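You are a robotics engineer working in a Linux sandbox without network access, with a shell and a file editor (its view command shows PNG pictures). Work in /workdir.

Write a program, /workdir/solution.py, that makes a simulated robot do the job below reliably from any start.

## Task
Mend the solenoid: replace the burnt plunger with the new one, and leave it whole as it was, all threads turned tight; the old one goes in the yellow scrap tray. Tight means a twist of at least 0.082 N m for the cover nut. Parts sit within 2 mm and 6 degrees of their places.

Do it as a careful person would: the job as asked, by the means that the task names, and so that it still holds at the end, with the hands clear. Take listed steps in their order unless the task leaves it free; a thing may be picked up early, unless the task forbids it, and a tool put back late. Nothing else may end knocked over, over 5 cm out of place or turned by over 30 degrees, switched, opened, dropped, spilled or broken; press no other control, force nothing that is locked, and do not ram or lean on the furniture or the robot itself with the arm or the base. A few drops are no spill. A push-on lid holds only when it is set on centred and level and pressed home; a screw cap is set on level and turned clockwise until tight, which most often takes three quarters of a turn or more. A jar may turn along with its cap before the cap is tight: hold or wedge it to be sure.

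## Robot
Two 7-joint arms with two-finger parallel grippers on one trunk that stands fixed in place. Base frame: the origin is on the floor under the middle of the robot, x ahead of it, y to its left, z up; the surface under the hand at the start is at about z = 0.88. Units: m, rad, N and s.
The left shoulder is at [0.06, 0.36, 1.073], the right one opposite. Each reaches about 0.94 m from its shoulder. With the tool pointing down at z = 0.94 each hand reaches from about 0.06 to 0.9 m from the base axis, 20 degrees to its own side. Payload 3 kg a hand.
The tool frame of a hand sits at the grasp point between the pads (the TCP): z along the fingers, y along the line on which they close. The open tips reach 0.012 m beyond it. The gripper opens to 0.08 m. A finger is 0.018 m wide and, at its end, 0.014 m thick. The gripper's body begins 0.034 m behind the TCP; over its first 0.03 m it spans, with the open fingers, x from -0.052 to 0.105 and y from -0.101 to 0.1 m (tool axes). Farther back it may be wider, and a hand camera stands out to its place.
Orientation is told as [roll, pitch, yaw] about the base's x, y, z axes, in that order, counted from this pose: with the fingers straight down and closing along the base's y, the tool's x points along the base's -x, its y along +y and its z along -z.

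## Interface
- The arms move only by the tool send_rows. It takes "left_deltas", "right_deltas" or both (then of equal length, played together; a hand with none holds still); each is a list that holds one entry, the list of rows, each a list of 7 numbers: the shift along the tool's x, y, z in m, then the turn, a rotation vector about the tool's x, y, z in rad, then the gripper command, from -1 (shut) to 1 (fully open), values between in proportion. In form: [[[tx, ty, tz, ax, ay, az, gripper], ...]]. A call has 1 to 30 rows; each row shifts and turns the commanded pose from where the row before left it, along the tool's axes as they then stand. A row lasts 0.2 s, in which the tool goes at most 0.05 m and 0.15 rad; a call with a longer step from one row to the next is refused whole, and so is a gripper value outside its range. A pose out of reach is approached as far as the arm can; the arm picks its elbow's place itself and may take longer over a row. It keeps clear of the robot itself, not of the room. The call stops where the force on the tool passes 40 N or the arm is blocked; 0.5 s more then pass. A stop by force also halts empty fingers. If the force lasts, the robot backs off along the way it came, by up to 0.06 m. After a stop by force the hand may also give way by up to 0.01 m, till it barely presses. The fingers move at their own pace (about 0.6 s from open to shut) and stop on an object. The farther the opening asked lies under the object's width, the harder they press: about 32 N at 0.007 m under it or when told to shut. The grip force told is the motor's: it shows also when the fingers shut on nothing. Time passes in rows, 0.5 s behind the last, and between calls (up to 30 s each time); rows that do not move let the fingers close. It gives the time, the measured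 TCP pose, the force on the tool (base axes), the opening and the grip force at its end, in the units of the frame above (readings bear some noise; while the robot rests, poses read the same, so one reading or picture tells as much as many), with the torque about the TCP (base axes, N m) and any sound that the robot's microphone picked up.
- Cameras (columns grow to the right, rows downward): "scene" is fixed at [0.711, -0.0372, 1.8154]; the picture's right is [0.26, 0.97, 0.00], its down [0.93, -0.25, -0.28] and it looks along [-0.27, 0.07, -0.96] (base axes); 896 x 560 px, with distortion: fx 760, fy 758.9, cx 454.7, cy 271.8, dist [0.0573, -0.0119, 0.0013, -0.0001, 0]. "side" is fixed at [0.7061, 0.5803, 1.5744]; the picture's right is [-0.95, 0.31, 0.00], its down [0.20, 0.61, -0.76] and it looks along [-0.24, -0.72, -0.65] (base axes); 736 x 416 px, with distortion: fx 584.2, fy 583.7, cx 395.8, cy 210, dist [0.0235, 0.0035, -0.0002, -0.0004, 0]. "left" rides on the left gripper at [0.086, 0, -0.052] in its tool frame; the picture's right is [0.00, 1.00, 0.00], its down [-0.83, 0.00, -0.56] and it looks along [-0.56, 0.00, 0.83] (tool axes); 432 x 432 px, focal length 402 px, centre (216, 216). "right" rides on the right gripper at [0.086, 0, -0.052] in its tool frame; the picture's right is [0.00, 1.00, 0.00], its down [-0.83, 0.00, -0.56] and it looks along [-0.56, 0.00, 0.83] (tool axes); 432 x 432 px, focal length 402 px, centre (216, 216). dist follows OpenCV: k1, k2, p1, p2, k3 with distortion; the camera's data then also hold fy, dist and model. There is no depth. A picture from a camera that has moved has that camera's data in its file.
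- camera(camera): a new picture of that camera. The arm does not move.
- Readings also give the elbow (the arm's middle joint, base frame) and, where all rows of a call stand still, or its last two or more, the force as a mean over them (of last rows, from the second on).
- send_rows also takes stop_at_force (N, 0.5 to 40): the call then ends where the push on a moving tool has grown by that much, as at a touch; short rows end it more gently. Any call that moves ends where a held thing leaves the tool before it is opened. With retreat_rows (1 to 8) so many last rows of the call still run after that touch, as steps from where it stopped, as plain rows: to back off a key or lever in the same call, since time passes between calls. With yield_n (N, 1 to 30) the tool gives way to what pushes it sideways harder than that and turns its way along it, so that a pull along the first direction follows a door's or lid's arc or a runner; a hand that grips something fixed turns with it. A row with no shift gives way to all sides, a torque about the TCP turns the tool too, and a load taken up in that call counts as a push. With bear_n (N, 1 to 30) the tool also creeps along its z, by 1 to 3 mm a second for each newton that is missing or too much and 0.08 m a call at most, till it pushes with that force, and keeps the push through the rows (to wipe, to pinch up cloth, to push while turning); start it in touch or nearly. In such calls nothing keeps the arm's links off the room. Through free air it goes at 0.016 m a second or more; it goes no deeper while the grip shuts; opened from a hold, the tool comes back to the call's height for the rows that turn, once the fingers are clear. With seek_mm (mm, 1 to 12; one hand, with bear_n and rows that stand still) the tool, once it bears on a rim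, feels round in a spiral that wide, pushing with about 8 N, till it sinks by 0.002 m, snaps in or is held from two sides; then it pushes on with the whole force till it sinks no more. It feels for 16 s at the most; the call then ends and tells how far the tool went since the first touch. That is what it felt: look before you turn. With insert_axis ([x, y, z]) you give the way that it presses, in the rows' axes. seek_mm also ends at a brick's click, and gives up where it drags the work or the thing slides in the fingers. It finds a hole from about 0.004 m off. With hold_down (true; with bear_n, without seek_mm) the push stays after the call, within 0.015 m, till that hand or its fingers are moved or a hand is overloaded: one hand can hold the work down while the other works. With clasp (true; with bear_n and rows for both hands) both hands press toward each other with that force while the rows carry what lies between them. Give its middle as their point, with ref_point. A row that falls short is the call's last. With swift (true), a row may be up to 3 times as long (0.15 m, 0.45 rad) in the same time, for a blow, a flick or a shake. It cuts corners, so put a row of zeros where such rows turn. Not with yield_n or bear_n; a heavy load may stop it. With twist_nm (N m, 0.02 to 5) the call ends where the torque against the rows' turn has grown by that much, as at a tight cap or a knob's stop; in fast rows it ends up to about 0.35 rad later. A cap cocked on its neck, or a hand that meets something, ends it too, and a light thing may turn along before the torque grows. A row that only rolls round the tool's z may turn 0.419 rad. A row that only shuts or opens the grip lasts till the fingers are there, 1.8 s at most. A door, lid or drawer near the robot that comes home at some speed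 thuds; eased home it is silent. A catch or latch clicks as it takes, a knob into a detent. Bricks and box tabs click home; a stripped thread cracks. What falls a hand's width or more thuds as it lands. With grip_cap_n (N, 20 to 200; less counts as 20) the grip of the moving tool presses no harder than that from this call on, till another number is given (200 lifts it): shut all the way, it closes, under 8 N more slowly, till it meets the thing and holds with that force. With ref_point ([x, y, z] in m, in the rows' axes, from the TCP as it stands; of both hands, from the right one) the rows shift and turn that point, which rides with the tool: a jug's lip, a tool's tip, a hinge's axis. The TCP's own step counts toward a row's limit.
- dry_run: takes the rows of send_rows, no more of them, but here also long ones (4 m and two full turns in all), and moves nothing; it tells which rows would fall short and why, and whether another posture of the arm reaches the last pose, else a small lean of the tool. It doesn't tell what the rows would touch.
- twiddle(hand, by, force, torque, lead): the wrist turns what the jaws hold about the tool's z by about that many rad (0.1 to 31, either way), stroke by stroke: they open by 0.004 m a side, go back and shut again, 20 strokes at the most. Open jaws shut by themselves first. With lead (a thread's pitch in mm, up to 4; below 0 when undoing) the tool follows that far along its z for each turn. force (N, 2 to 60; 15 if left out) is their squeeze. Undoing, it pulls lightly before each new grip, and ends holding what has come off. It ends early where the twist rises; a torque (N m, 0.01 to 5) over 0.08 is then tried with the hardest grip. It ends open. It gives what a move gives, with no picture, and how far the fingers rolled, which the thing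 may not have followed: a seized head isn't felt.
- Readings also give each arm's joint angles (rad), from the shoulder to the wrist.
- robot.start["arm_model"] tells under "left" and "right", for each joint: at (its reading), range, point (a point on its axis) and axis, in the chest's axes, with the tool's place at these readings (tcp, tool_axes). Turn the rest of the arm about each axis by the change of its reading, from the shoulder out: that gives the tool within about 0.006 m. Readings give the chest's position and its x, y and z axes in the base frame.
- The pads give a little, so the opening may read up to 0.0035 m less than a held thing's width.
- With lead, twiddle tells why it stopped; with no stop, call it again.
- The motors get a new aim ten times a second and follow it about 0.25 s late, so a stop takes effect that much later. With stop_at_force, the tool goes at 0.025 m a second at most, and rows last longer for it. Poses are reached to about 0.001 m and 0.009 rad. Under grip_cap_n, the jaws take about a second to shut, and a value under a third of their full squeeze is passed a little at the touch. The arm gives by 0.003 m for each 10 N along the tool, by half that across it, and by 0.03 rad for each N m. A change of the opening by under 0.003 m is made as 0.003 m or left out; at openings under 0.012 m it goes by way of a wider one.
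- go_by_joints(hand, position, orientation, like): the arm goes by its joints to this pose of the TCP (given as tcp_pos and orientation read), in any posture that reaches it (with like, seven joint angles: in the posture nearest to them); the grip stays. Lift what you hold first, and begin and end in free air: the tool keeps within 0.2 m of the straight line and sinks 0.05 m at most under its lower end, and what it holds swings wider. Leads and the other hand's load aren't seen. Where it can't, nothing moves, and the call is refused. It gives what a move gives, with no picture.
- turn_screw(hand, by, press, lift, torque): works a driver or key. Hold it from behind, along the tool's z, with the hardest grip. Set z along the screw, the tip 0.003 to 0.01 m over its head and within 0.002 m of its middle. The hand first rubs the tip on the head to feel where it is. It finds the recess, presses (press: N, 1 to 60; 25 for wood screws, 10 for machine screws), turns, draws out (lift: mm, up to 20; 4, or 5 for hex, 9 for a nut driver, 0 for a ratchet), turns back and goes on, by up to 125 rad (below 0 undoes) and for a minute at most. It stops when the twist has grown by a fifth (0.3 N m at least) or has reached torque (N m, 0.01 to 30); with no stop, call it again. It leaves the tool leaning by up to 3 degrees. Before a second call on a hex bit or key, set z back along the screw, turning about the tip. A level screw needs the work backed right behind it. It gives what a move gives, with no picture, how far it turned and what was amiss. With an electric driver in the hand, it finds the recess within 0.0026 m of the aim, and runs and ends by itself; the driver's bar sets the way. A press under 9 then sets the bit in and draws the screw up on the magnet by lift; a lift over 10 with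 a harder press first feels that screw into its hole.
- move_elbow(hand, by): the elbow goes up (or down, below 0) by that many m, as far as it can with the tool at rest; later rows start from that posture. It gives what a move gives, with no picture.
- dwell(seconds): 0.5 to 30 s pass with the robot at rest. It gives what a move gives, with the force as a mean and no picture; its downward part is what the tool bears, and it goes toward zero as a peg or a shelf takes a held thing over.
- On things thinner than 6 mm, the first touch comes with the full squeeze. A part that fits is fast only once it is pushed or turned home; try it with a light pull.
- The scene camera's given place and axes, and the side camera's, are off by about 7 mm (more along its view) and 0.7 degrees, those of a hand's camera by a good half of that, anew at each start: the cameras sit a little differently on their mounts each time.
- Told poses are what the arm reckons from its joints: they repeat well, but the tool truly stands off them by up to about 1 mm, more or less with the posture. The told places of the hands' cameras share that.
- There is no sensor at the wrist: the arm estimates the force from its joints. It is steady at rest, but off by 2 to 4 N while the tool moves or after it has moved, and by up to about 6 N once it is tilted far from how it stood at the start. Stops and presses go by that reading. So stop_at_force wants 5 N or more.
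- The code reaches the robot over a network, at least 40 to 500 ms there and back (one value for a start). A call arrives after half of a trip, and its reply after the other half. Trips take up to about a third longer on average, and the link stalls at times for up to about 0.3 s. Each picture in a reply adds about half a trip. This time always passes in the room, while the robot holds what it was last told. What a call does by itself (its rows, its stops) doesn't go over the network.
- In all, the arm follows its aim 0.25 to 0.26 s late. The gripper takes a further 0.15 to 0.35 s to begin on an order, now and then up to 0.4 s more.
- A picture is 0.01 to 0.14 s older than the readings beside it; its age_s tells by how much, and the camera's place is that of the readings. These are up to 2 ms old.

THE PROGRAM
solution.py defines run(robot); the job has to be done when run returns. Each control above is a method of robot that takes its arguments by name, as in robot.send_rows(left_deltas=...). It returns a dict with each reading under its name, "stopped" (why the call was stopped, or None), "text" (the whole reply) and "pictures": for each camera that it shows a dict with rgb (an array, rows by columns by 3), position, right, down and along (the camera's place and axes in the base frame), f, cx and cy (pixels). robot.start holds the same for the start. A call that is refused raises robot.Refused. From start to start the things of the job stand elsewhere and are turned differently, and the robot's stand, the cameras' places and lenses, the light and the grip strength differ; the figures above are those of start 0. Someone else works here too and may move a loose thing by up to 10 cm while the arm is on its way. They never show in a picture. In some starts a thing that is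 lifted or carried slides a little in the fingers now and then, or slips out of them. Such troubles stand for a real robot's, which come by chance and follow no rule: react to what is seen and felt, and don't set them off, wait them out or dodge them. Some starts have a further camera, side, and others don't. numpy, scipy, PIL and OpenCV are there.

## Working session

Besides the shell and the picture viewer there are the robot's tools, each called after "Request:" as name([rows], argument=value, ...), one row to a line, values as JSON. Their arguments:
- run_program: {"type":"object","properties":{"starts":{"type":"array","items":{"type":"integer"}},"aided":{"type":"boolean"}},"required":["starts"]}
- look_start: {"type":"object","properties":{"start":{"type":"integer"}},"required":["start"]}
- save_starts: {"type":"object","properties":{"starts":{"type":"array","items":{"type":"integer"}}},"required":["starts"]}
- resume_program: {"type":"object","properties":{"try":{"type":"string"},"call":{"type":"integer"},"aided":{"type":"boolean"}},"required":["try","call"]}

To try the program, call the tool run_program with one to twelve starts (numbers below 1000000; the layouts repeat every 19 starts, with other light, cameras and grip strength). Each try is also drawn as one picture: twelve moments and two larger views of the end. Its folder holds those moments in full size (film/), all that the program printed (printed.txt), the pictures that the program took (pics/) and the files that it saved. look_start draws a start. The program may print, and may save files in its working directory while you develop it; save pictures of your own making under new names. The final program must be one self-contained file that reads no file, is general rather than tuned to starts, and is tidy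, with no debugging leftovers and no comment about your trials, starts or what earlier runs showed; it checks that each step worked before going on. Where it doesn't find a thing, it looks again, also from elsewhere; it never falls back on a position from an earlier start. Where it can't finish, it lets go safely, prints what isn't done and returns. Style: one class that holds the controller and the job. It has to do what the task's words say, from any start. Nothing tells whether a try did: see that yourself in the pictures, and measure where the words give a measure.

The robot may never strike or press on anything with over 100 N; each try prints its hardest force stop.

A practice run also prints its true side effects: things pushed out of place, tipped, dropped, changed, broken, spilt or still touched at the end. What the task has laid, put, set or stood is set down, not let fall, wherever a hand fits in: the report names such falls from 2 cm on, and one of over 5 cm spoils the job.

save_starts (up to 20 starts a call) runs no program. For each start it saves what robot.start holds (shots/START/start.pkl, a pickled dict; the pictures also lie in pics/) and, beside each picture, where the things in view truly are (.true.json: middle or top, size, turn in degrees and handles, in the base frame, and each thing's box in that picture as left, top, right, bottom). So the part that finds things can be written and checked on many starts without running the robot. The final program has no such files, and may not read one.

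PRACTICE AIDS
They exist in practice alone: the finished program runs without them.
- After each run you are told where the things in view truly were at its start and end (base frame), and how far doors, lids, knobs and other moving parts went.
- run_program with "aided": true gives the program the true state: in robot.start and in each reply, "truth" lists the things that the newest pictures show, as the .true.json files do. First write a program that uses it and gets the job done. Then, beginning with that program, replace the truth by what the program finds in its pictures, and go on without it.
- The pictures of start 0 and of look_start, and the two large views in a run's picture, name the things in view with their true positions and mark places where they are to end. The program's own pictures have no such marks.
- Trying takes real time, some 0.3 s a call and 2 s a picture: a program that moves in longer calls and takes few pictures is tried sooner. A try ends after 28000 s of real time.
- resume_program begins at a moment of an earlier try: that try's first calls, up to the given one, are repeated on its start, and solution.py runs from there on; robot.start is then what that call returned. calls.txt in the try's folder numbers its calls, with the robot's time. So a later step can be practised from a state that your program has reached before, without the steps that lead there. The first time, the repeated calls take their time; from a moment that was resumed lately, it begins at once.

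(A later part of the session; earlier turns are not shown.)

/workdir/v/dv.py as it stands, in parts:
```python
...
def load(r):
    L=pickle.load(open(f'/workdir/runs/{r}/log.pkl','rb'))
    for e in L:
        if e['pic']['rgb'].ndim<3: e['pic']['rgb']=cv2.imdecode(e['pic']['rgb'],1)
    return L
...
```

Request:
run_program(starts=[400,401,402,403,404,405,406,407,408,409,410,411], aided=false)

```text
start 400: the program ran to its end; ended at 1323 s after 548 calls; force stops 0; side effects: none; picture: runs/043_start400/film.png
truly, at the start (base frame, m): solenoid body middle [0.585, 0.065, 0.927], turned -116.0 degrees; new plunger middle [0.696, 0.054, 0.911], turned 170.0 degrees; cover seal middle [0.586, 0.064, 0.954], turned -116.0 degrees; solenoid cover middle [0.587, 0.064, 0.966], turned -116.0 degrees; cover nut middle [0.615, 0.05, 0.965], turned -116.0 degrees; cover nut middle [0.577, 0.105, 0.965], turned -116.0 degrees; cover nut middle [0.548, 0.045, 0.965], turned -116.0 degrees; yellow scrap tray top [0.655, -0.192, 0.884], turned -117.0 degrees; yellow scrap tray middle [0.655, -0.192, 0.894], turned -117.0 degrees; wooden plunger block middle [0.637, -0.059, 0.891], turned -107.0 degrees; shaft nut middle [0.865, 0.28, 1.026], turned -70.0 degrees; ribbed pulley middle [0.865, 0.28, 1.017], turned -70.0 degrees; vice jaw middle [0.91, -0.278, 0.958], slid to 0.03 (shut 0.0, open 0.09); rusty rotor middle [0.863, 0.02, 0.929], turned -90.0 degrees; pulley-up alternator middle [0.865, 0.28, 0.956], turned -70.0 degrees
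truly, at the end (base frame, m): solenoid body middle [0.584, 0.064, 0.927], turned -129.0 degrees; new plunger middle [0.58, 0.067, 0.931], turned -173.0 degrees; cover seal middle [0.585, 0.063, 0.954], turned -129.0 degrees; solenoid cover middle [0.586, 0.063, 0.966], turned -129.0 degrees; cover nut middle [0.609, 0.043, 0.965], turned -5.0 degrees; cover nut middle [0.586, 0.105, 0.965], turned -4.0 degrees; cover nut middle [0.544, 0.054, 0.965], turned -6.0 degrees; burnt plunger middle [0.65, -0.184, 0.915], turned -175.0 degrees; yellow scrap tray top [0.655, -0.192, 0.884], turned -117.0 degrees
truly, parts that move: vice jaw slides from 0 (shut) to 90 (open) mm: 30 at the start, 30 to 30 on the way, 30 at the end; upper right drawer slides from 0 (shut) to 320 (open) mm: 0 at the start, 0 to 0 on the way, 0 at the end; lower right drawer slides from 0 (shut) to 320 (open) mm: 0 at the start, 0 to 0 on the way, 0 at the end; upper middle drawer slides from 0 (shut) to 320 (open) mm: 0 at the start, 0 to 0 on the way, 0 at the end; vice handle turns from 0 (shut) to 6480 (open) degrees: 2160 at the start, 2160 to 2160 on the way, 2160 at the end
Trying again: the cover slipped out of the fingers.
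The solenoid is mended.

start 401: the program ran to its end; ended at 1540 s after 514 calls; force stops 0; side effects: none; picture: runs/043_start401/film.png
truly, at the start (base frame, m): solenoid body middle [0.625, 0.125, 0.927], turned -123.0 degrees; new plunger middle [0.619, -0.03, 0.911], turned 176.0 degrees; cover seal middle [0.626, 0.124, 0.954], turned -123.0 degrees; solenoid cover middle [0.627, 0.124, 0.966], turned -123.0 degrees; cover nut middle [0.653, 0.107, 0.965], turned -123.0 degrees; cover nut middle [0.623, 0.166, 0.965], turned -123.0 degrees; cover nut middle [0.587, 0.11, 0.965], turned -123.0 degrees; yellow scrap tray top [0.552, -0.156, 0.884], turned -80.0 degrees; shaft nut middle [0.815, 0.33, 1.026], turned -70.0 degrees; ribbed pulley middle [0.815, 0.33, 1.017], turned -70.0 degrees; yellow scrap tray middle [0.552, -0.156, 0.894], turned -80.0 degrees; fitted regulator middle [0.791, 0.55, 1.022], turned -90.0 degrees; pulley-up alternator middle [0.815, 0.33, 0.956], turned -70.0 degrees; wooden plunger block middle [0.513, 0.003, 0.891], turned -104.0 degrees; clean alternator middle [0.82, 0.55, 0.956], turned -90.0 degrees; bright rotor middle [0.813, 0.19, 0.929], turned -90.0 degrees
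truly, at the end (base frame, m): solenoid body middle [0.628, 0.124, 0.927], turned -132.0 degrees; new plunger middle [0.624, 0.127, 0.931], turned -104.0 degrees; cover seal middle [0.629, 0.123, 0.954], turned -132.0 degrees; solenoid cover middle [0.63, 0.122, 0.966], turned -132.0 degrees; cover nut middle [0.652, 0.101, 0.965], turned -5.0 degrees; cover nut middle [0.632, 0.165, 0.965], turned -4.0 degrees; cover nut middle [0.587, 0.115, 0.965], turned -8.0 degrees; burnt plunger middle [0.541, -0.145, 0.915], turned 134.0 degrees; yellow scrap tray top [0.552, -0.156, 0.884], turned -80.0 degrees
truly, parts that move: upper right drawer slides from 0 (shut) to 320 (open) mm: 0 at the start, 0 to 0 on the way, 0 at the end; vice jaw slides from 0 (shut) to 90 (open) mm: 30 at the start, 30 to 30 on the way, 30 at the end; upper middle drawer slides from 0 (shut) to 320 (open) mm: 0 at the start, 0 to 0 on the way, 0 at the end; lower right drawer slides from 0 (shut) to 320 (open) mm: 0 at the start, 0 to 0 on the way, 0 at the end; vice handle turns from 0 (shut) to 6480 (open) degrees: 2160 at the start, 2160 to 2160 on the way, 2160 at the end
The solenoid is mended.

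start 402: the program ran to its end; ended at 1409 s after 538 calls; force stops 0; side effects: none; picture: runs/043_start402/film.png
truly, at the start (base frame, m): solenoid body middle [0.434, 0.116, 0.927], turned -122.0 degrees; new plunger middle [0.513, -0.016, 0.911], turned 115.0 degrees; cover seal middle [0.435, 0.115, 0.954], turned -122.0 degrees; solenoid cover middle [0.436, 0.115, 0.966], turned -122.0 degrees; cover nut middle [0.462, 0.098, 0.965], turned -122.0 degrees; cover nut middle [0.431, 0.157, 0.965], turned -122.0 degrees; cover nut middle [0.395, 0.101, 0.965], turned -122.0 degrees; yellow scrap tray top [0.485, -0.184, 0.884], turned -100.0 degrees; shaft nut middle [0.665, 0.28, 1.026], turned -70.0 degrees; ribbed pulley middle [0.665, 0.28, 1.017], turned -70.0 degrees; regulator screw middle [0.651, 0.476, 1.009], turned -90.0 degrees; fitted regulator middle [0.641, 0.5, 1.022], turned -90.0 degrees; pulley-up alternator middle [0.665, 0.28, 0.956], turned -70.0 degrees; yellow scrap tray middle [0.485, -0.184, 0.894], turned -100.0 degrees; rusty rotor middle [0.663, 0.02, 0.929], turned -90.0 degrees; clean alternator middle [0.67, 0.5, 0.956], turned -90.0 degrees
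truly, at the end (base frame, m): solenoid body middle [0.433, 0.115, 0.927], turned -136.0 degrees; new plunger middle [0.429, 0.119, 0.931], turned -7.0 degrees; cover seal middle [0.434, 0.114, 0.954], turned -137.0 degrees; solenoid cover middle [0.435, 0.113, 0.966], turned -137.0 degrees; cover nut middle [0.456, 0.09, 0.965], turned -12.0 degrees; cover nut middle [0.44, 0.155, 0.965], turned -12.0 degrees; cover nut middle [0.392, 0.109, 0.965], turned -14.0 degrees; burnt plunger middle [0.474, -0.173, 0.915], turned -133.0 degrees; yellow scrap tray top [0.485, -0.184, 0.884], turned -100.0 degrees
truly, parts that move: upper right drawer slides from 0 (shut) to 320 (open) mm: 0 at the start, 0 to 0 on the way, 0 at the end; lower right drawer slides from 0 (shut) to 320 (open) mm: 0 at the start, 0 to 0 on the way, 0 at the end; vice jaw slides from 0 (shut) to 90 (open) mm: 30 at the start, 30 to 30 on the way, 30 at the end; upper middle drawer slides from 0 (shut) to 320 (open) mm: 0 at the start, 0 to 0 on the way, 0 at the end; lower middle drawer slides from 0 (shut) to 320 (open) mm: 0 at the start, 0 to 0 on the way, 0 at the end; vice handle turns from 0 (shut) to 6480 (open) degrees: 2160 at the start, 2160 to 2160 on the way, 2160 at the end
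Trying again: the arc shield is no longer under the hand.
Trying again: the arc shield has been moved.
The solenoid is mended.

start 403: the program ran to its end; ended at 1324 s after 501 calls; force stops 0; side effects: none; picture: runs/043_start403/film.png
truly, at the start (base frame, m): solenoid body middle [0.676, 0.136, 0.927], turned -118.0 degrees; new plunger middle [0.618, -0.032, 0.911], turned -64.0 degrees; cover seal middle [0.677, 0.135, 0.954], turned -118.0 degrees; solenoid cover middle [0.678, 0.135, 0.966], turned -118.0 degrees; cover nut middle [0.706, 0.12, 0.965], turned -118.0 degrees; cover nut middle [0.67, 0.176, 0.965], turned -118.0 degrees; cover nut middle [0.639, 0.117, 0.965], turned -118.0 degrees; yellow scrap tray top [0.507, -0.13, 0.884], turned -145.0 degrees; vice jaw middle [0.588, -0.345, 0.958], slid to 0.03 (shut 0.0, open 0.09); rusty rotor middle [0.766, -0.101, 0.929], turned -135.0 degrees; yellow scrap tray middle [0.507, -0.13, 0.894], turned -145.0 degrees; vice handle middle [0.527, -0.407, 0.942], turned to 2160.0 degrees (shut 0.0, open 6480.0); wooden plunger block middle [0.481, 0.02, 0.891], turned -168.0 degrees; bright rotor middle [0.851, -0.016, 0.929], turned -135.0 degrees
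truly, at the end (base frame, m): solenoid body middle [0.679, 0.137, 0.927], turned -123.0 degrees; new plunger middle [0.675, 0.14, 0.931], turned -6.0 degrees; cover seal middle [0.681, 0.136, 0.954], turned -123.0 degrees; solenoid cover middle [0.682, 0.136, 0.966], turned -123.0 degrees; cover nut middle [0.707, 0.119, 0.965], turned 3.0 degrees; cover nut middle [0.677, 0.178, 0.965], turned 1.0 degrees; cover nut middle [0.641, 0.122, 0.965], turned 0.0 degrees; burnt plunger middle [0.497, -0.118, 0.915], turned -145.0 degrees; yellow scrap tray top [0.507, -0.13, 0.884], turned -145.0 degrees
truly, parts that move: vice jaw slides from 0 (shut) to 90 (open) mm: 30 at the start, 30 to 30 on the way, 30 at the end; vice handle turns from 0 (shut) to 6480 (open) degrees: 2160 at the start, 2160 to 2160 on the way, 2160 at the end; upper right drawer slides from 0 (shut) to 320 (open) mm: 0 at the start, 0 to 0 on the way, 0 at the end; upper middle drawer slides from 0 (shut) to 320 (open) mm: 0 at the start, 0 to 0 on the way, 0 at the end; lower right drawer slides from 0 (shut) to 320 (open) mm: 0 at the start, 0 to 0 on the way, 0 at the end
The solenoid is mended.

start 404: the program ran to its end; ended at 1275 s after 526 calls; force stops 0; side effects: none; picture: runs/043_start404/film.png
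truly, at the start (base frame, m): solenoid body middle [0.655, 0.128, 0.927], turned -63.0 degrees; new plunger middle [0.524, 0.142, 0.911], turned 175.0 degrees; cover seal middle [0.656, 0.129, 0.954], turned -63.0 degrees; solenoid cover middle [0.657, 0.129, 0.966], turned -63.0 degrees; cover nut middle [0.685, 0.143, 0.965], turned -63.0 degrees; cover nut middle [0.618, 0.147, 0.965], turned -63.0 degrees; cover nut middle [0.648, 0.087, 0.965], turned -63.0 degrees; yellow scrap tray top [0.603, -0.13, 0.884], turned -83.0 degrees; shaft nut middle [0.815, 0.33, 1.026], turned -70.0 degrees; ribbed pulley middle [0.815, 0.33, 1.017], turned -70.0 degrees; pulley-up alternator middle [0.815, 0.33, 0.956], turned -70.0 degrees; fitted regulator middle [0.791, 0.55, 1.022], turned -90.0 degrees; bright rotor middle [0.813, 0.19, 0.929], turned -90.0 degrees; yellow scrap tray middle [0.603, -0.13, 0.894], turned -83.0 degrees; wooden plunger block middle [0.524, 0.027, 0.891], turned -97.0 degrees; clean alternator middle [0.82, 0.55, 0.956], turned -90.0 degrees
truly, at the end (base frame, m): solenoid body middle [0.655, 0.131, 0.927], turned -63.0 degrees; new plunger middle [0.651, 0.129, 0.931], turned 112.0 degrees; cover seal middle [0.657, 0.132, 0.954], turned -63.0 degrees; solenoid cover middle [0.657, 0.132, 0.966], turned -62.0 degrees; cover nut middle [0.685, 0.146, 0.965], turned 68.0 degrees; cover nut middle [0.618, 0.15, 0.965], turned 65.0 degrees; cover nut middle [0.648, 0.09, 0.965], turned 66.0 degrees; burnt plunger middle [0.592, -0.12, 0.915], turned -107.0 degrees; yellow scrap tray top [0.603, -0.13, 0.884], turned -83.0 degrees
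truly, parts that move: upper right drawer slides from 0 (shut) to 320 (open) mm: 0 at the start, 0 to 0 on the way, 0 at the end; vice jaw slides from 0 (shut) to 90 (open) mm: 30 at the start, 30 to 30 on the way, 30 at the end; upper middle drawer slides from 0 (shut) to 320 (open) mm: 0 at the start, 0 to 0 on the way, 0 at the end; vice handle turns from 0 (shut) to 6480 (open) degrees: 2160 at the start, 2160 to 2160 on the way, 2160 at the end; lower right drawer slides from 0 (shut) to 320 (open) mm: 0 at the start, 0 to 0 on the way, 0 at the end
Trying again: the cover slipped out of the fingers.
Trying again: the burnt plunger slipped out of the fingers.
The solenoid is mended.

start 405: the program ran to its end; ended at 1371 s after 495 calls; force stops 0; side effects: none; picture: runs/043_start405/film.png
truly, at the start (base frame, m): solenoid body middle [0.687, 0.216, 0.927], turned -128.0 degrees; new plunger middle [0.637, 0.365, 0.911], turned -163.0 degrees; cover seal middle [0.688, 0.215, 0.954], turned -128.0 degrees; solenoid cover middle [0.689, 0.214, 0.966], turned -128.0 degrees; cover nut middle [0.714, 0.195, 0.965], turned -128.0 degrees; cover nut middle [0.688, 0.257, 0.965], turned -128.0 degrees; cover nut middle [0.648, 0.204, 0.965], turned -128.0 degrees; yellow scrap tray top [0.732, 0.066, 0.884], turned -97.0 degrees; wooden plunger block middle [0.626, 0.039, 0.891], turned -77.0 degrees; yellow scrap tray middle [0.732, 0.066, 0.894], turned -97.0 degrees; vice jaw middle [0.96, -0.128, 0.958], slid to 0.03 (shut 0.0, open 0.09)
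truly, at the end (base frame, m): solenoid body middle [0.687, 0.215, 0.927], turned -137.0 degrees; new plunger middle [0.684, 0.219, 0.931], turned -137.0 degrees; cover seal middle [0.689, 0.214, 0.954], turned -137.0 degrees; solenoid cover middle [0.689, 0.213, 0.966], turned -137.0 degrees; cover nut middle [0.71, 0.19, 0.965], turned -12.0 degrees; cover nut middle [0.695, 0.255, 0.965], turned -10.0 degrees; cover nut middle [0.646, 0.21, 0.965], turned -12.0 degrees; burnt plunger middle [0.722, 0.072, 0.915], turned -172.0 degrees; yellow scrap tray top [0.732, 0.066, 0.884], turned -97.0 degrees
truly, parts that move: vice jaw slides from 0 (shut) to 90 (open) mm: 30 at the start, 30 to 30 on the way, 30 at the end; upper right drawer slides from 0 (shut) to 320 (open) mm: 0 at the start, 0 to 0 on the way, 0 at the end; lower right drawer slides from 0 (shut) to 320 (open) mm: 0 at the start, 0 to 0 on the way, 0 at the end; vice handle turns from 0 (shut) to 6480 (open) degrees: 2160 at the start, 2160 to 2160 on the way, 2160 at the end
The solenoid is mended.

start 406: the program ran to its end; ended at 1277 s after 519 calls; force stops 0; side effects: none; picture: runs/043_start406/film.png
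truly, at the start (base frame, m): solenoid body middle [0.723, 0.068, 0.927], turned -88.0 degrees; new plunger middle [0.555, 0.191, 0.911], turned -42.0 degrees; cover seal middle [0.724, 0.068, 0.954], turned -88.0 degrees; solenoid cover middle [0.725, 0.068, 0.966], turned -88.0 degrees; cover nut middle [0.756, 0.069, 0.965], turned -88.0 degrees; cover nut middle [0.697, 0.1, 0.965], turned -88.0 degrees; cover nut middle [0.7, 0.033, 0.965], turned -88.0 degrees; yellow scrap tray top [0.684, -0.125, 0.884], turned -123.0 degrees; yellow scrap tray middle [0.684, -0.125, 0.894], turned -123.0 degrees; vice jaw middle [0.91, -0.228, 0.958], slid to 0.03 (shut 0.0, open 0.09); vice handle middle [0.91, -0.316, 0.942], turned to 2160.0 degrees (shut 0.0, open 6480.0); wooden plunger block middle [0.619, 0.0, 0.891], turned -80.0 degrees; shaft nut middle [0.865, 0.33, 1.026], turned -70.0 degrees; ribbed pulley middle [0.865, 0.33, 1.017], turned -70.0 degrees; pulley-up alternator middle [0.865, 0.33, 0.956], turned -70.0 degrees
truly, at the end (base frame, m): solenoid body middle [0.725, 0.061, 0.927], turned -90.0 degrees; new plunger middle [0.72, 0.061, 0.931], turned -88.0 degrees; cover seal middle [0.726, 0.06, 0.954], turned -90.0 degrees; solenoid cover middle [0.727, 0.061, 0.966], turned -90.0 degrees; cover nut middle [0.758, 0.061, 0.965], turned 38.0 degrees; cover nut middle [0.701, 0.094, 0.965], turned 37.0 degrees; cover nut middle [0.701, 0.028, 0.965], turned 35.0 degrees; burnt plunger middle [0.672, -0.118, 0.915], turned -119.0 degrees; yellow scrap tray top [0.684, -0.125, 0.884], turned -123.0 degrees
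truly, parts that move: vice jaw slides from 0 (shut) to 90 (open) mm: 30 at the start, 30 to 30 on the way, 30 at the end; vice handle turns from 0 (shut) to 6480 (open) degrees: 2160 at the start, 2160 to 2160 on the way, 2160 at the end; upper right drawer slides from 0 (shut) to 320 (open) mm: 0 at the start, 0 to 0 on the way, 0 at the end; upper middle drawer slides from 0 (shut) to 320 (open) mm: 0 at the start, 0 to 0 on the way, 0 at the end; lower right drawer slides from 0 (shut) to 320 (open) mm: 0 at the start, 0 to 0 on the way, 0 at the end
The solenoid is mended.

start 407: the program ran to its end; ended at 1320 s after 525 calls; force stops 0; side effects: none; picture: runs/043_start407/film.png
truly, at the start (base frame, m): solenoid body middle [0.672, 0.126, 0.927], turned -27.0 degrees; new plunger middle [0.685, 0.016, 0.911], turned 17.0 degrees; cover seal middle [0.673, 0.127, 0.954], turned -27.0 degrees; solenoid cover middle [0.673, 0.128, 0.966], turned -27.0 degrees; cover nut middle [0.688, 0.155, 0.965], turned -27.0 degrees; cover nut middle [0.631, 0.119, 0.965], turned -27.0 degrees; cover nut middle [0.691, 0.089, 0.965], turned -27.0 degrees; yellow scrap tray top [0.583, -0.178, 0.884], turned -65.0 degrees; ribbed pulley middle [0.865, 0.28, 1.017], turned -70.0 degrees; pulley-up alternator middle [0.865, 0.28, 0.956], turned -70.0 degrees; fitted regulator middle [0.841, 0.5, 1.022], turned -90.0 degrees; yellow scrap tray middle [0.583, -0.178, 0.894], turned -65.0 degrees; wooden plunger block middle [0.599, -0.029, 0.891], turned -66.0 degrees; clean alternator middle [0.87, 0.5, 0.956], turned -90.0 degrees; bright rotor middle [0.863, 0.14, 0.929], turned -90.0 degrees; vice jaw middle [0.91, -0.278, 0.958], slid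 to 0.03 (shut 0.0, open 0.09)
truly, at the end (base frame, m): solenoid body middle [0.675, 0.126, 0.927], turned -35.0 degrees; new plunger middle [0.673, 0.122, 0.931], turned 144.0 degrees; cover seal middle [0.676, 0.127, 0.954], turned -34.0 degrees; solenoid cover middle [0.677, 0.128, 0.966], turned -34.0 degrees; cover nut middle [0.695, 0.153, 0.965], turned 91.0 degrees; cover nut middle [0.634, 0.125, 0.965], turned 91.0 degrees; cover nut middle [0.689, 0.087, 0.965], turned 88.0 degrees; burnt plunger middle [0.572, -0.168, 0.915], turned -75.0 degrees; yellow scrap tray top [0.583, -0.178, 0.884], turned -65.0 degrees
truly, parts that move: vice jaw slides from 0 (shut) to 90 (open) mm: 30 at the start, 30 to 30 on the way, 30 at the end; upper right drawer slides from 0 (shut) to 320 (open) mm: 0 at the start, 0 to 0 on the way, 0 at the end; upper middle drawer slides from 0 (shut) to 320 (open) mm: 0 at the start, 0 to 0 on the way, 0 at the end; lower right drawer slides from 0 (shut) to 320 (open) mm: 0 at the start, 0 to 0 on the way, 0 at the end; vice handle turns from 0 (shut) to 6480 (open) degrees: 2160 at the start, 2160 to 2160 on the way, 2160 at the end
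The solenoid is mended.

start 408: the program ran to its end; ended at 1418 s after 528 calls; force stops 1, the hardest at 40 N; side effects: none; picture: runs/043_start408/film.png
truly, at the start (base frame, m): solenoid body middle [0.587, 0.163, 0.927], turned -56.0 degrees; new plunger middle [0.641, -0.017, 0.911], turned -56.0 degrees; cover seal middle [0.588, 0.164, 0.954], turned -56.0 degrees; solenoid cover middle [0.588, 0.165, 0.966], turned -56.0 degrees; cover nut middle [0.614, 0.182, 0.965], turned -56.0 degrees; cover nut middle [0.548, 0.177, 0.965], turned -56.0 degrees; cover nut middle [0.585, 0.122, 0.965], turned -56.0 degrees; yellow scrap tray top [0.561, -0.143, 0.884], turned -92.0 degrees; yellow scrap tray middle [0.561, -0.143, 0.894], turned -92.0 degrees; wooden plunger block middle [0.54, -0.004, 0.891], turned -71.0 degrees; shaft nut middle [0.815, 0.33, 1.026], turned -70.0 degrees; ribbed pulley middle [0.815, 0.33, 1.017], turned -70.0 degrees; fitted regulator middle [0.791, 0.55, 1.022], turned -90.0 degrees; regulator screw middle [0.801, 0.526, 1.009], turned -90.0 degrees; regulator screw middle [0.801, 0.573, 1.009], turned -90.0 degrees; pulley-up alternator middle [0.815, 0.33, 0.956], turned -70.0 degrees
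truly, at the end (base frame, m): solenoid body middle [0.59, 0.167, 0.927], turned -51.0 degrees; new plunger middle [0.587, 0.164, 0.931], turned -69.0 degrees; cover seal middle [0.592, 0.168, 0.954], turned -51.0 degrees; solenoid cover middle [0.592, 0.169, 0.966], turned -51.0 degrees; cover nut middle [0.616, 0.188, 0.965], turned 76.0 degrees; cover nut middle [0.551, 0.178, 0.965], turned 76.0 degrees; cover nut middle [0.592, 0.126, 0.965], turned 73.0 degrees; burnt plunger middle [0.55, -0.132, 0.915], turned -126.0 degrees; yellow scrap tray top [0.561, -0.143, 0.884], turned -92.0 degrees
truly, parts that move: upper right drawer slides from 0 (shut) to 320 (open) mm: 0 at the start, 0 to 0 on the way, 0 at the end; upper middle drawer slides from 0 (shut) to 320 (open) mm: 0 at the start, 0 to 0 on the way, 0 at the end; lower right drawer slides from 0 (shut) to 320 (open) mm: 0 at the start, 0 to 0 on the way, 0 at the end; vice jaw slides from 0 (shut) to 90 (open) mm: 30 at the start, 30 to 30 on the way, 30 at the end; vice handle turns from 0 (shut) to 6480 (open) degrees: 2160 at the start, 2160 to 2160 on the way, 2160 at the end
Trying again: stopped in row 1 (left hand): the force on the tool passed its limit at 40 N (the readings are from after the stop); the commanded pose is now the measured one.
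Trying again: the new plunger slipped out of the fingers.
The solenoid is mended.

start 409: the program ran to its end; ended at 1407 s after 523 calls; force stops 0; side effects: none; picture: runs/043_start409/film.png
truly, at the start (base frame, m): solenoid body middle [0.725, 0.15, 0.927], turned -121.0 degrees; new plunger middle [0.598, 0.119, 0.911], turned 129.0 degrees; cover seal middle [0.726, 0.15, 0.954], turned -121.0 degrees; solenoid cover middle [0.727, 0.149, 0.966], turned -121.0 degrees; cover nut middle [0.753, 0.133, 0.965], turned -121.0 degrees; cover nut middle [0.721, 0.192, 0.965], turned -121.0 degrees; cover nut middle [0.687, 0.134, 0.965], turned -121.0 degrees; yellow scrap tray top [0.699, -0.152, 0.884], turned -102.0 degrees; wooden plunger block middle [0.61, 0.015, 0.891], turned -77.0 degrees; yellow scrap tray middle [0.699, -0.152, 0.894], turned -102.0 degrees; shaft nut middle [0.915, 0.33, 1.026], turned -70.0 degrees; ribbed pulley middle [0.915, 0.33, 1.017], turned -70.0 degrees; fitted regulator middle [0.891, 0.55, 1.022], turned -90.0 degrees; regulator screw middle [0.901, 0.526, 1.009], turned -90.0 degrees; pulley-up alternator middle [0.915, 0.33, 0.956], turned -70.0 degrees; rusty rotor middle [0.913, 0.07, 0.929], turned -90.0 degrees
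truly, at the end (base frame, m): solenoid body middle [0.728, 0.151, 0.927], turned -126.0 degrees; new plunger middle [0.724, 0.154, 0.931], turned 106.0 degrees; cover seal middle [0.73, 0.15, 0.954], turned -126.0 degrees; solenoid cover middle [0.731, 0.15, 0.966], turned -126.0 degrees; cover nut middle [0.755, 0.131, 0.965], turned -1.0 degrees; cover nut middle [0.728, 0.192, 0.965], turned 1.0 degrees; cover nut middle [0.689, 0.139, 0.965], turned 0.0 degrees; burnt plunger middle [0.692, -0.148, 0.915], turned 154.0 degrees; yellow scrap tray top [0.699, -0.152, 0.884], turned -102.0 degrees
truly, parts that move: upper right drawer slides from 0 (shut) to 320 (open) mm: 0 at the start, 0 to 0 on the way, 0 at the end; upper middle drawer slides from 0 (shut) to 320 (open) mm: 0 at the start, 0 to 0 on the way, 0 at the end; vice jaw slides from 0 (shut) to 90 (open) mm: 30 at the start, 30 to 30 on the way, 30 at the end; vice handle turns from 0 (shut) to 6480 (open) degrees: 2160 at the start, 2160 to 2160 on the way, 2160 at the end; lower right drawer slides from 0 (shut) to 320 (open) mm: 0 at the start, 0 to 0 on the way, 0 at the end
The solenoid is mended.

start 410: the program ran to its end; ended at 1460 s after 523 calls; force stops 0; side effects: none; picture: runs/043_start410/film.png
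truly, at the start (base frame, m): solenoid body middle [0.501, 0.118, 0.927], turned -115.0 degrees; new plunger middle [0.622, 0.08, 0.911], turned -175.0 degrees; cover seal middle [0.502, 0.118, 0.954], turned -115.0 degrees; solenoid cover middle [0.503, 0.117, 0.966], turned -115.0 degrees; cover nut middle [0.531, 0.104, 0.965], turned -115.0 degrees; cover nut middle [0.493, 0.159, 0.965], turned -115.0 degrees; cover nut middle [0.465, 0.099, 0.965], turned -115.0 degrees; yellow scrap tray top [0.548, -0.202, 0.884], turned -80.0 degrees; yellow scrap tray middle [0.548, -0.202, 0.894], turned -80.0 degrees; wooden plunger block middle [0.511, -0.005, 0.891], turned -86.0 degrees; rusty rotor middle [0.763, 0.02, 0.929], turned -90.0 degrees; vice jaw middle [0.81, -0.278, 0.958], slid to 0.03 (shut 0.0, open 0.09); shaft nut middle [0.765, 0.28, 1.026], turned -70.0 degrees; ribbed pulley middle [0.765, 0.28, 1.017], turned -70.0 degrees; vice handle middle [0.81, -0.366, 0.942], turned to 2160.0 degrees (shut 0.0, open 6480.0); fitted regulator middle [0.741, 0.5, 1.022], turned -90.0 degrees
truly, at the end (base frame, m): solenoid body middle [0.501, 0.117, 0.927], turned -115.0 degrees; new plunger middle [0.495, 0.119, 0.931], turned 85.0 degrees; cover seal middle [0.502, 0.116, 0.954], turned -116.0 degrees; solenoid cover middle [0.503, 0.115, 0.966], turned -116.0 degrees; cover nut middle [0.531, 0.102, 0.965], turned 12.0 degrees; cover nut middle [0.493, 0.157, 0.965], turned 13.0 degrees; cover nut middle [0.464, 0.097, 0.965], turned -169.0 degrees; burnt plunger middle [0.538, -0.193, 0.915], turned -96.0 degrees; yellow scrap tray top [0.548, -0.202, 0.884], turned -80.0 degrees
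truly, parts that move: vice jaw slides from 0 (shut) to 90 (open) mm: 30 at the start, 30 to 30 on the way, 30 at the end; vice handle turns from 0 (shut) to 6480 (open) degrees: 2160 at the start, 2160 to 2160 on the way, 2160 at the end; upper right drawer slides from 0 (shut) to 320 (open) mm: 0 at the start, 0 to 0 on the way, 0 at the end; upper middle drawer slides from 0 (shut) to 320 (open) mm: 0 at the start, 0 to 0 on the way, 0 at the end
Trying again: the cover nut slipped out of the fingers.
Trying again: the arc shield slipped out of the fingers.
The solenoid is mended.

start 411: the program ran to its end; ended at 1308 s after 518 calls; force stops 0; side effects: none; picture: runs/043_start411/film.png
truly, at the start (base frame, m): solenoid body middle [0.601, 0.273, 0.927], turned -73.0 degrees; new plunger middle [0.557, 0.166, 0.911], turned 163.0 degrees; cover seal middle [0.602, 0.273, 0.954], turned -73.0 degrees; solenoid cover middle [0.603, 0.273, 0.966], turned -73.0 degrees; cover nut middle [0.633, 0.282, 0.965], turned -73.0 degrees; cover nut middle [0.568, 0.298, 0.965], turned -73.0 degrees; cover nut middle [0.587, 0.234, 0.965], turned -73.0 degrees; yellow scrap tray top [0.592, -0.069, 0.884], turned -103.0 degrees; yellow scrap tray middle [0.592, -0.069, 0.894], turned -103.0 degrees; wooden plunger block middle [0.638, 0.135, 0.891], turned -55.0 degrees
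truly, at the end (base frame, m): solenoid body middle [0.605, 0.273, 0.927], turned -75.0 degrees; new plunger middle [0.599, 0.271, 0.931], turned 117.0 degrees; cover seal middle [0.606, 0.273, 0.954], turned -75.0 degrees; solenoid cover middle [0.607, 0.273, 0.966], turned -75.0 degrees; cover nut middle [0.637, 0.281, 0.965], turned 51.0 degrees; cover nut middle [0.572, 0.299, 0.965], turned 52.0 degrees; cover nut middle [0.589, 0.234, 0.965], turned 48.0 degrees; burnt plunger middle [0.581, -0.06, 0.915], turned -102.0 degrees; yellow scrap tray top [0.592, -0.069, 0.884], turned -103.0 degrees
truly, parts that move: upper right drawer slides from 0 (shut) to 320 (open) mm: 0 at the start, 0 to 0 on the way, 0 at the end; upper middle drawer slides from 0 (shut) to 320 (open) mm: 0 at the start, 0 to 0 on the way, 0 at the end; vice jaw slides from 0 (shut) to 90 (open) mm: 30 at the start, 30 to 30 on the way, 30 at the end; vice handle turns from 0 (shut) to 6480 (open) degrees: 2160 at the start, 2160 to 2160 on the way, 2160 at the end; lower right drawer slides from 0 (shut) to 320 (open) mm: 0 at the start, 0 to 0 on the way, 0 at the end
The solenoid is mended.
```

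```bash
cd /workdir; grep -v "send_rows$\|camera$\|twiddle$" runs/043_start408/calls.txt | head; python - <<'E'
import json,glob,os,numpy as np
fs=sorted(glob.glob('runs/043_start408/pics/*_left.json'),key=lambda f:int(os.path.basename(f).split('_')[0]))
out=[]
for f in fs:
    i=int(os.path.basename(f).split('_')[0])
    if 60<i<420:
        d=json.load(open(f)); p=np.array(d['position']); a=np.array(d['along']); g=p+a*(0.885-p[2])/a[2]
        out.append(f"{i}:({g[0]:.2f},{g[1]:.2f})z{p[2]:.2f}")
print(' '.join(out))
import cv2
ims=[]
for s in range(400,412):
    im=cv2.imread(f'runs/043_start{s}/film.png')[600:1000,0:640]; im=cv2.resize(im,(480,300),interpolation=cv2.INTER_AREA)
    cv2.putText(im,str(s),(4,20),0,0.7,(255,255,255),2); ims.append(im)
cv2.imwrite('my/ends043.png',np.vstack([np.hstack(ims[r*4:r*4+4]) for r in range(3)]))
E
```

```text
62:(0.65,0.54)z1.24 65:(0.57,0.15)z1.09 68:(0.59,0.17)z1.06 79:(0.60,0.18)z1.03 85:(0.60,0.18)z1.03 91:(0.60,0.18)z1.03 97:(0.60,0.18)z1.03 102:(0.60,0.18)z1.03 106:(0.60,0.18)z1.03 123:(0.57,0.37)z1.00 126:(0.60,0.16)z1.09 129:(0.58,0.16)z1.06 138:(0.56,0.17)z1.03 143:(0.56,0.17)z1.03 148:(0.56,0.17)z1.03 153:(0.56,0.17)z1.03 158:(0.56,0.17)z1.03 161:(0.56,0.17)z1.03 177:(0.49,0.26)z1.00 180:(0.60,0.07)z1.09 183:(0.59,0.09)z1.06 191:(0.58,0.11)z1.03 196:(0.58,0.11)z1.03 201:(0.58,0.11)z1.03 205:(0.58,0.11)z1.03 210:(0.58,0.11)z1.03 213:(0.58,0.11)z1.03 228:(0.63,0.38)z1.00 231:(0.63,0.14)z1.09 234:(0.61,0.15)z1.06 246:(0.65,0.31)z1.00 249:(0.63,0.14)z1.09 252:(0.61,0.15)z1.06 260:(0.63,0.14)z1.09 263:(0.61,0.15)z1.06 275:(0.54,0.31)z1.01 278:(0.63,0.14)z1.09 281:(0.61,0.15)z1.06 288:(0.56,-0.20)z1.11 293:(0.55,-0.13)z1.00 298:(0.69,-0.03)z1.09 300:(0.66,-0.02)z1.04 304:(0.63,-0.01)z1.00 309:(0.64,-0.01)z1.17 311:(0.63,-0.04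)z1.11 314:(0.63,-0.01)z1.06 318:(0.66,-0.00)z1.11 320:(0.69,-0.03)z1.09 322:(0.66,-0.02)z1.04 326:(0.63,-0.01)z1.00 330:(0.65,0.13)z1.11 333:(0.64,0.14)z1.11 341:(0.62,0.14)z1.07 344:(0.57,0.26)z1.09 346:(0.54,0.32)z1.00 350:(0.53,0.35)z0.95 354:(0.63,0.14)z1.09 357:(0.61,0.15)z1.06 365:(0.62,0.14)z1.07 368:(0.60,0.26)z1.09 370:(0.65,0.31)z0.99 374:(0.67,0.33)z0.95 378:(0.63,0.14)z1.09 381:(0.61,0.15)z1.06 388:(0.62,0.14)z1.08 392:(0.63,0.38)z1.09 394:(0.57,0.37)z0.99 398:(0.54,0.37)z0.95 402:(0.59,0.13)z1.09 405:(0.60,0.16)z1.06 415:(0.61,0.17)z1.03
```

View /workdir/my/ends043.png

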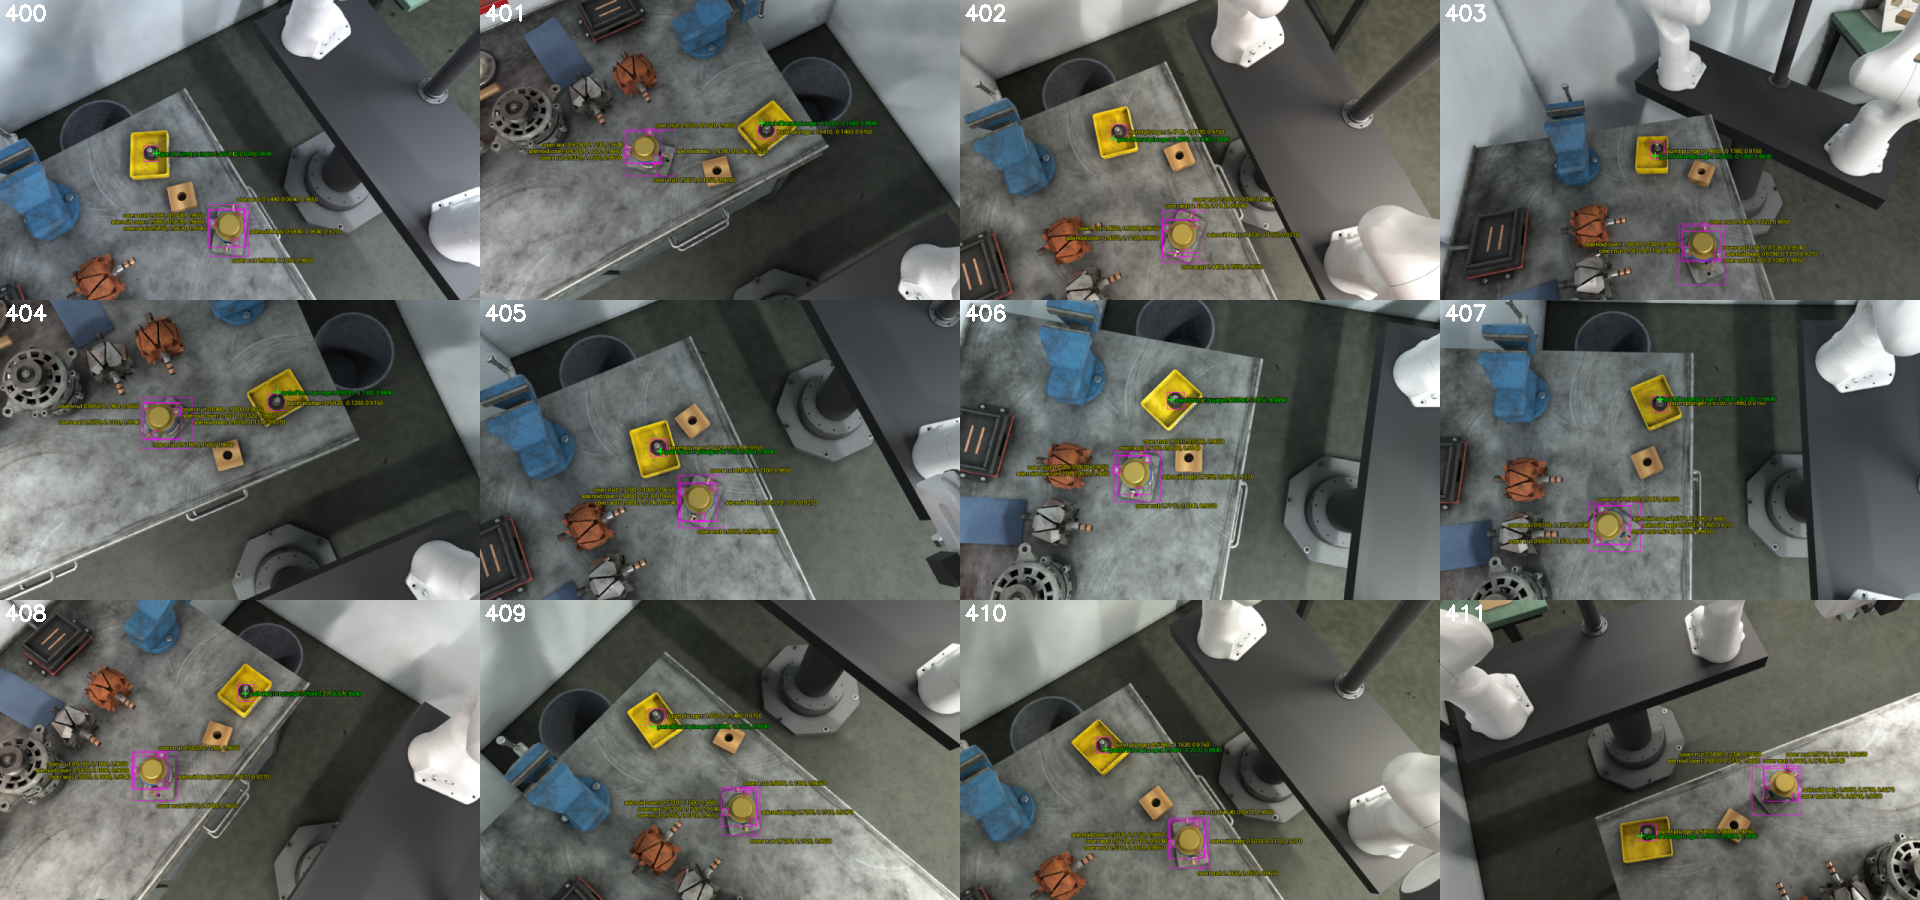

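```bash
cd /workdir; python - <<'E'
import cv2,numpy as np
ims=[]
for i in [252,260,263,275]:
    im=cv2.imread(f'runs/043_start408/pics/{i:03d}_left.png'); cv2.putText(im,str(i),(4,20),0,0.7,(255,255,255),2); ims.append(im)
cv2.imwrite('my/stop408.png',np.hstack(ims))
E
sed -n 205,232p runs/043_start408/calls.txt | tr '\n' ';'; cmp solution.py my/solution_043.py && cmp solution.py runs/043_start408/solution.py && echo same
```

```text
205 573.9 s send_rows;206 577.7 s send_rows;207 578.0 s camera;208 579.1 s send_rows;209 581.3 s send_rows;210 581.6 s camera;211 582.9 s send_rows;212 585.3 s send_rows;213 586.6 s send_rows;214 587.7 s send_rows;215 590.1 s send_rows;216 591.6 s send_rows;217 591.9 s camera;218 593.0 s send_rows;219 595.2 s send_rows;220 595.5 s camera;221 596.8 s send_rows;222 599.2 s send_rows;223 600.5 s send_rows;224 602.7 s send_rows;225 604.1 s send_rows;226 606.4 s send_rows;227 611.9 s send_rows;228 614.8 s send_rows;229 616.2 s send_rows;230 618.0 s send_rows;231 618.3 s camera;232 620.2 s send_rows;same
```

View /workdir/my/stop408.png

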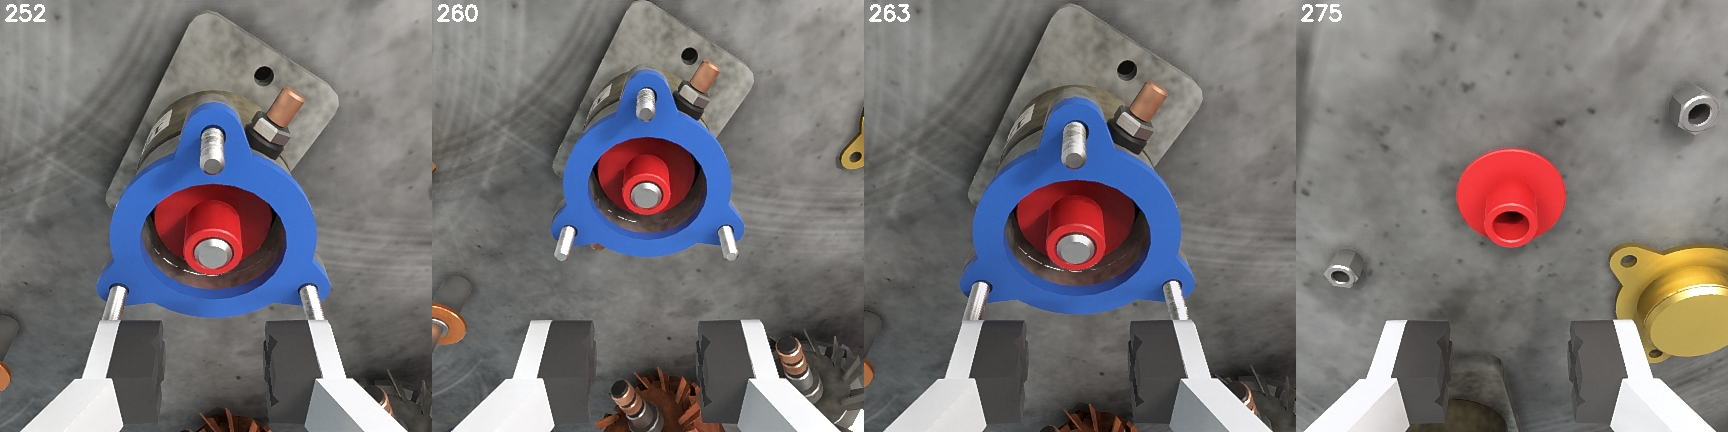

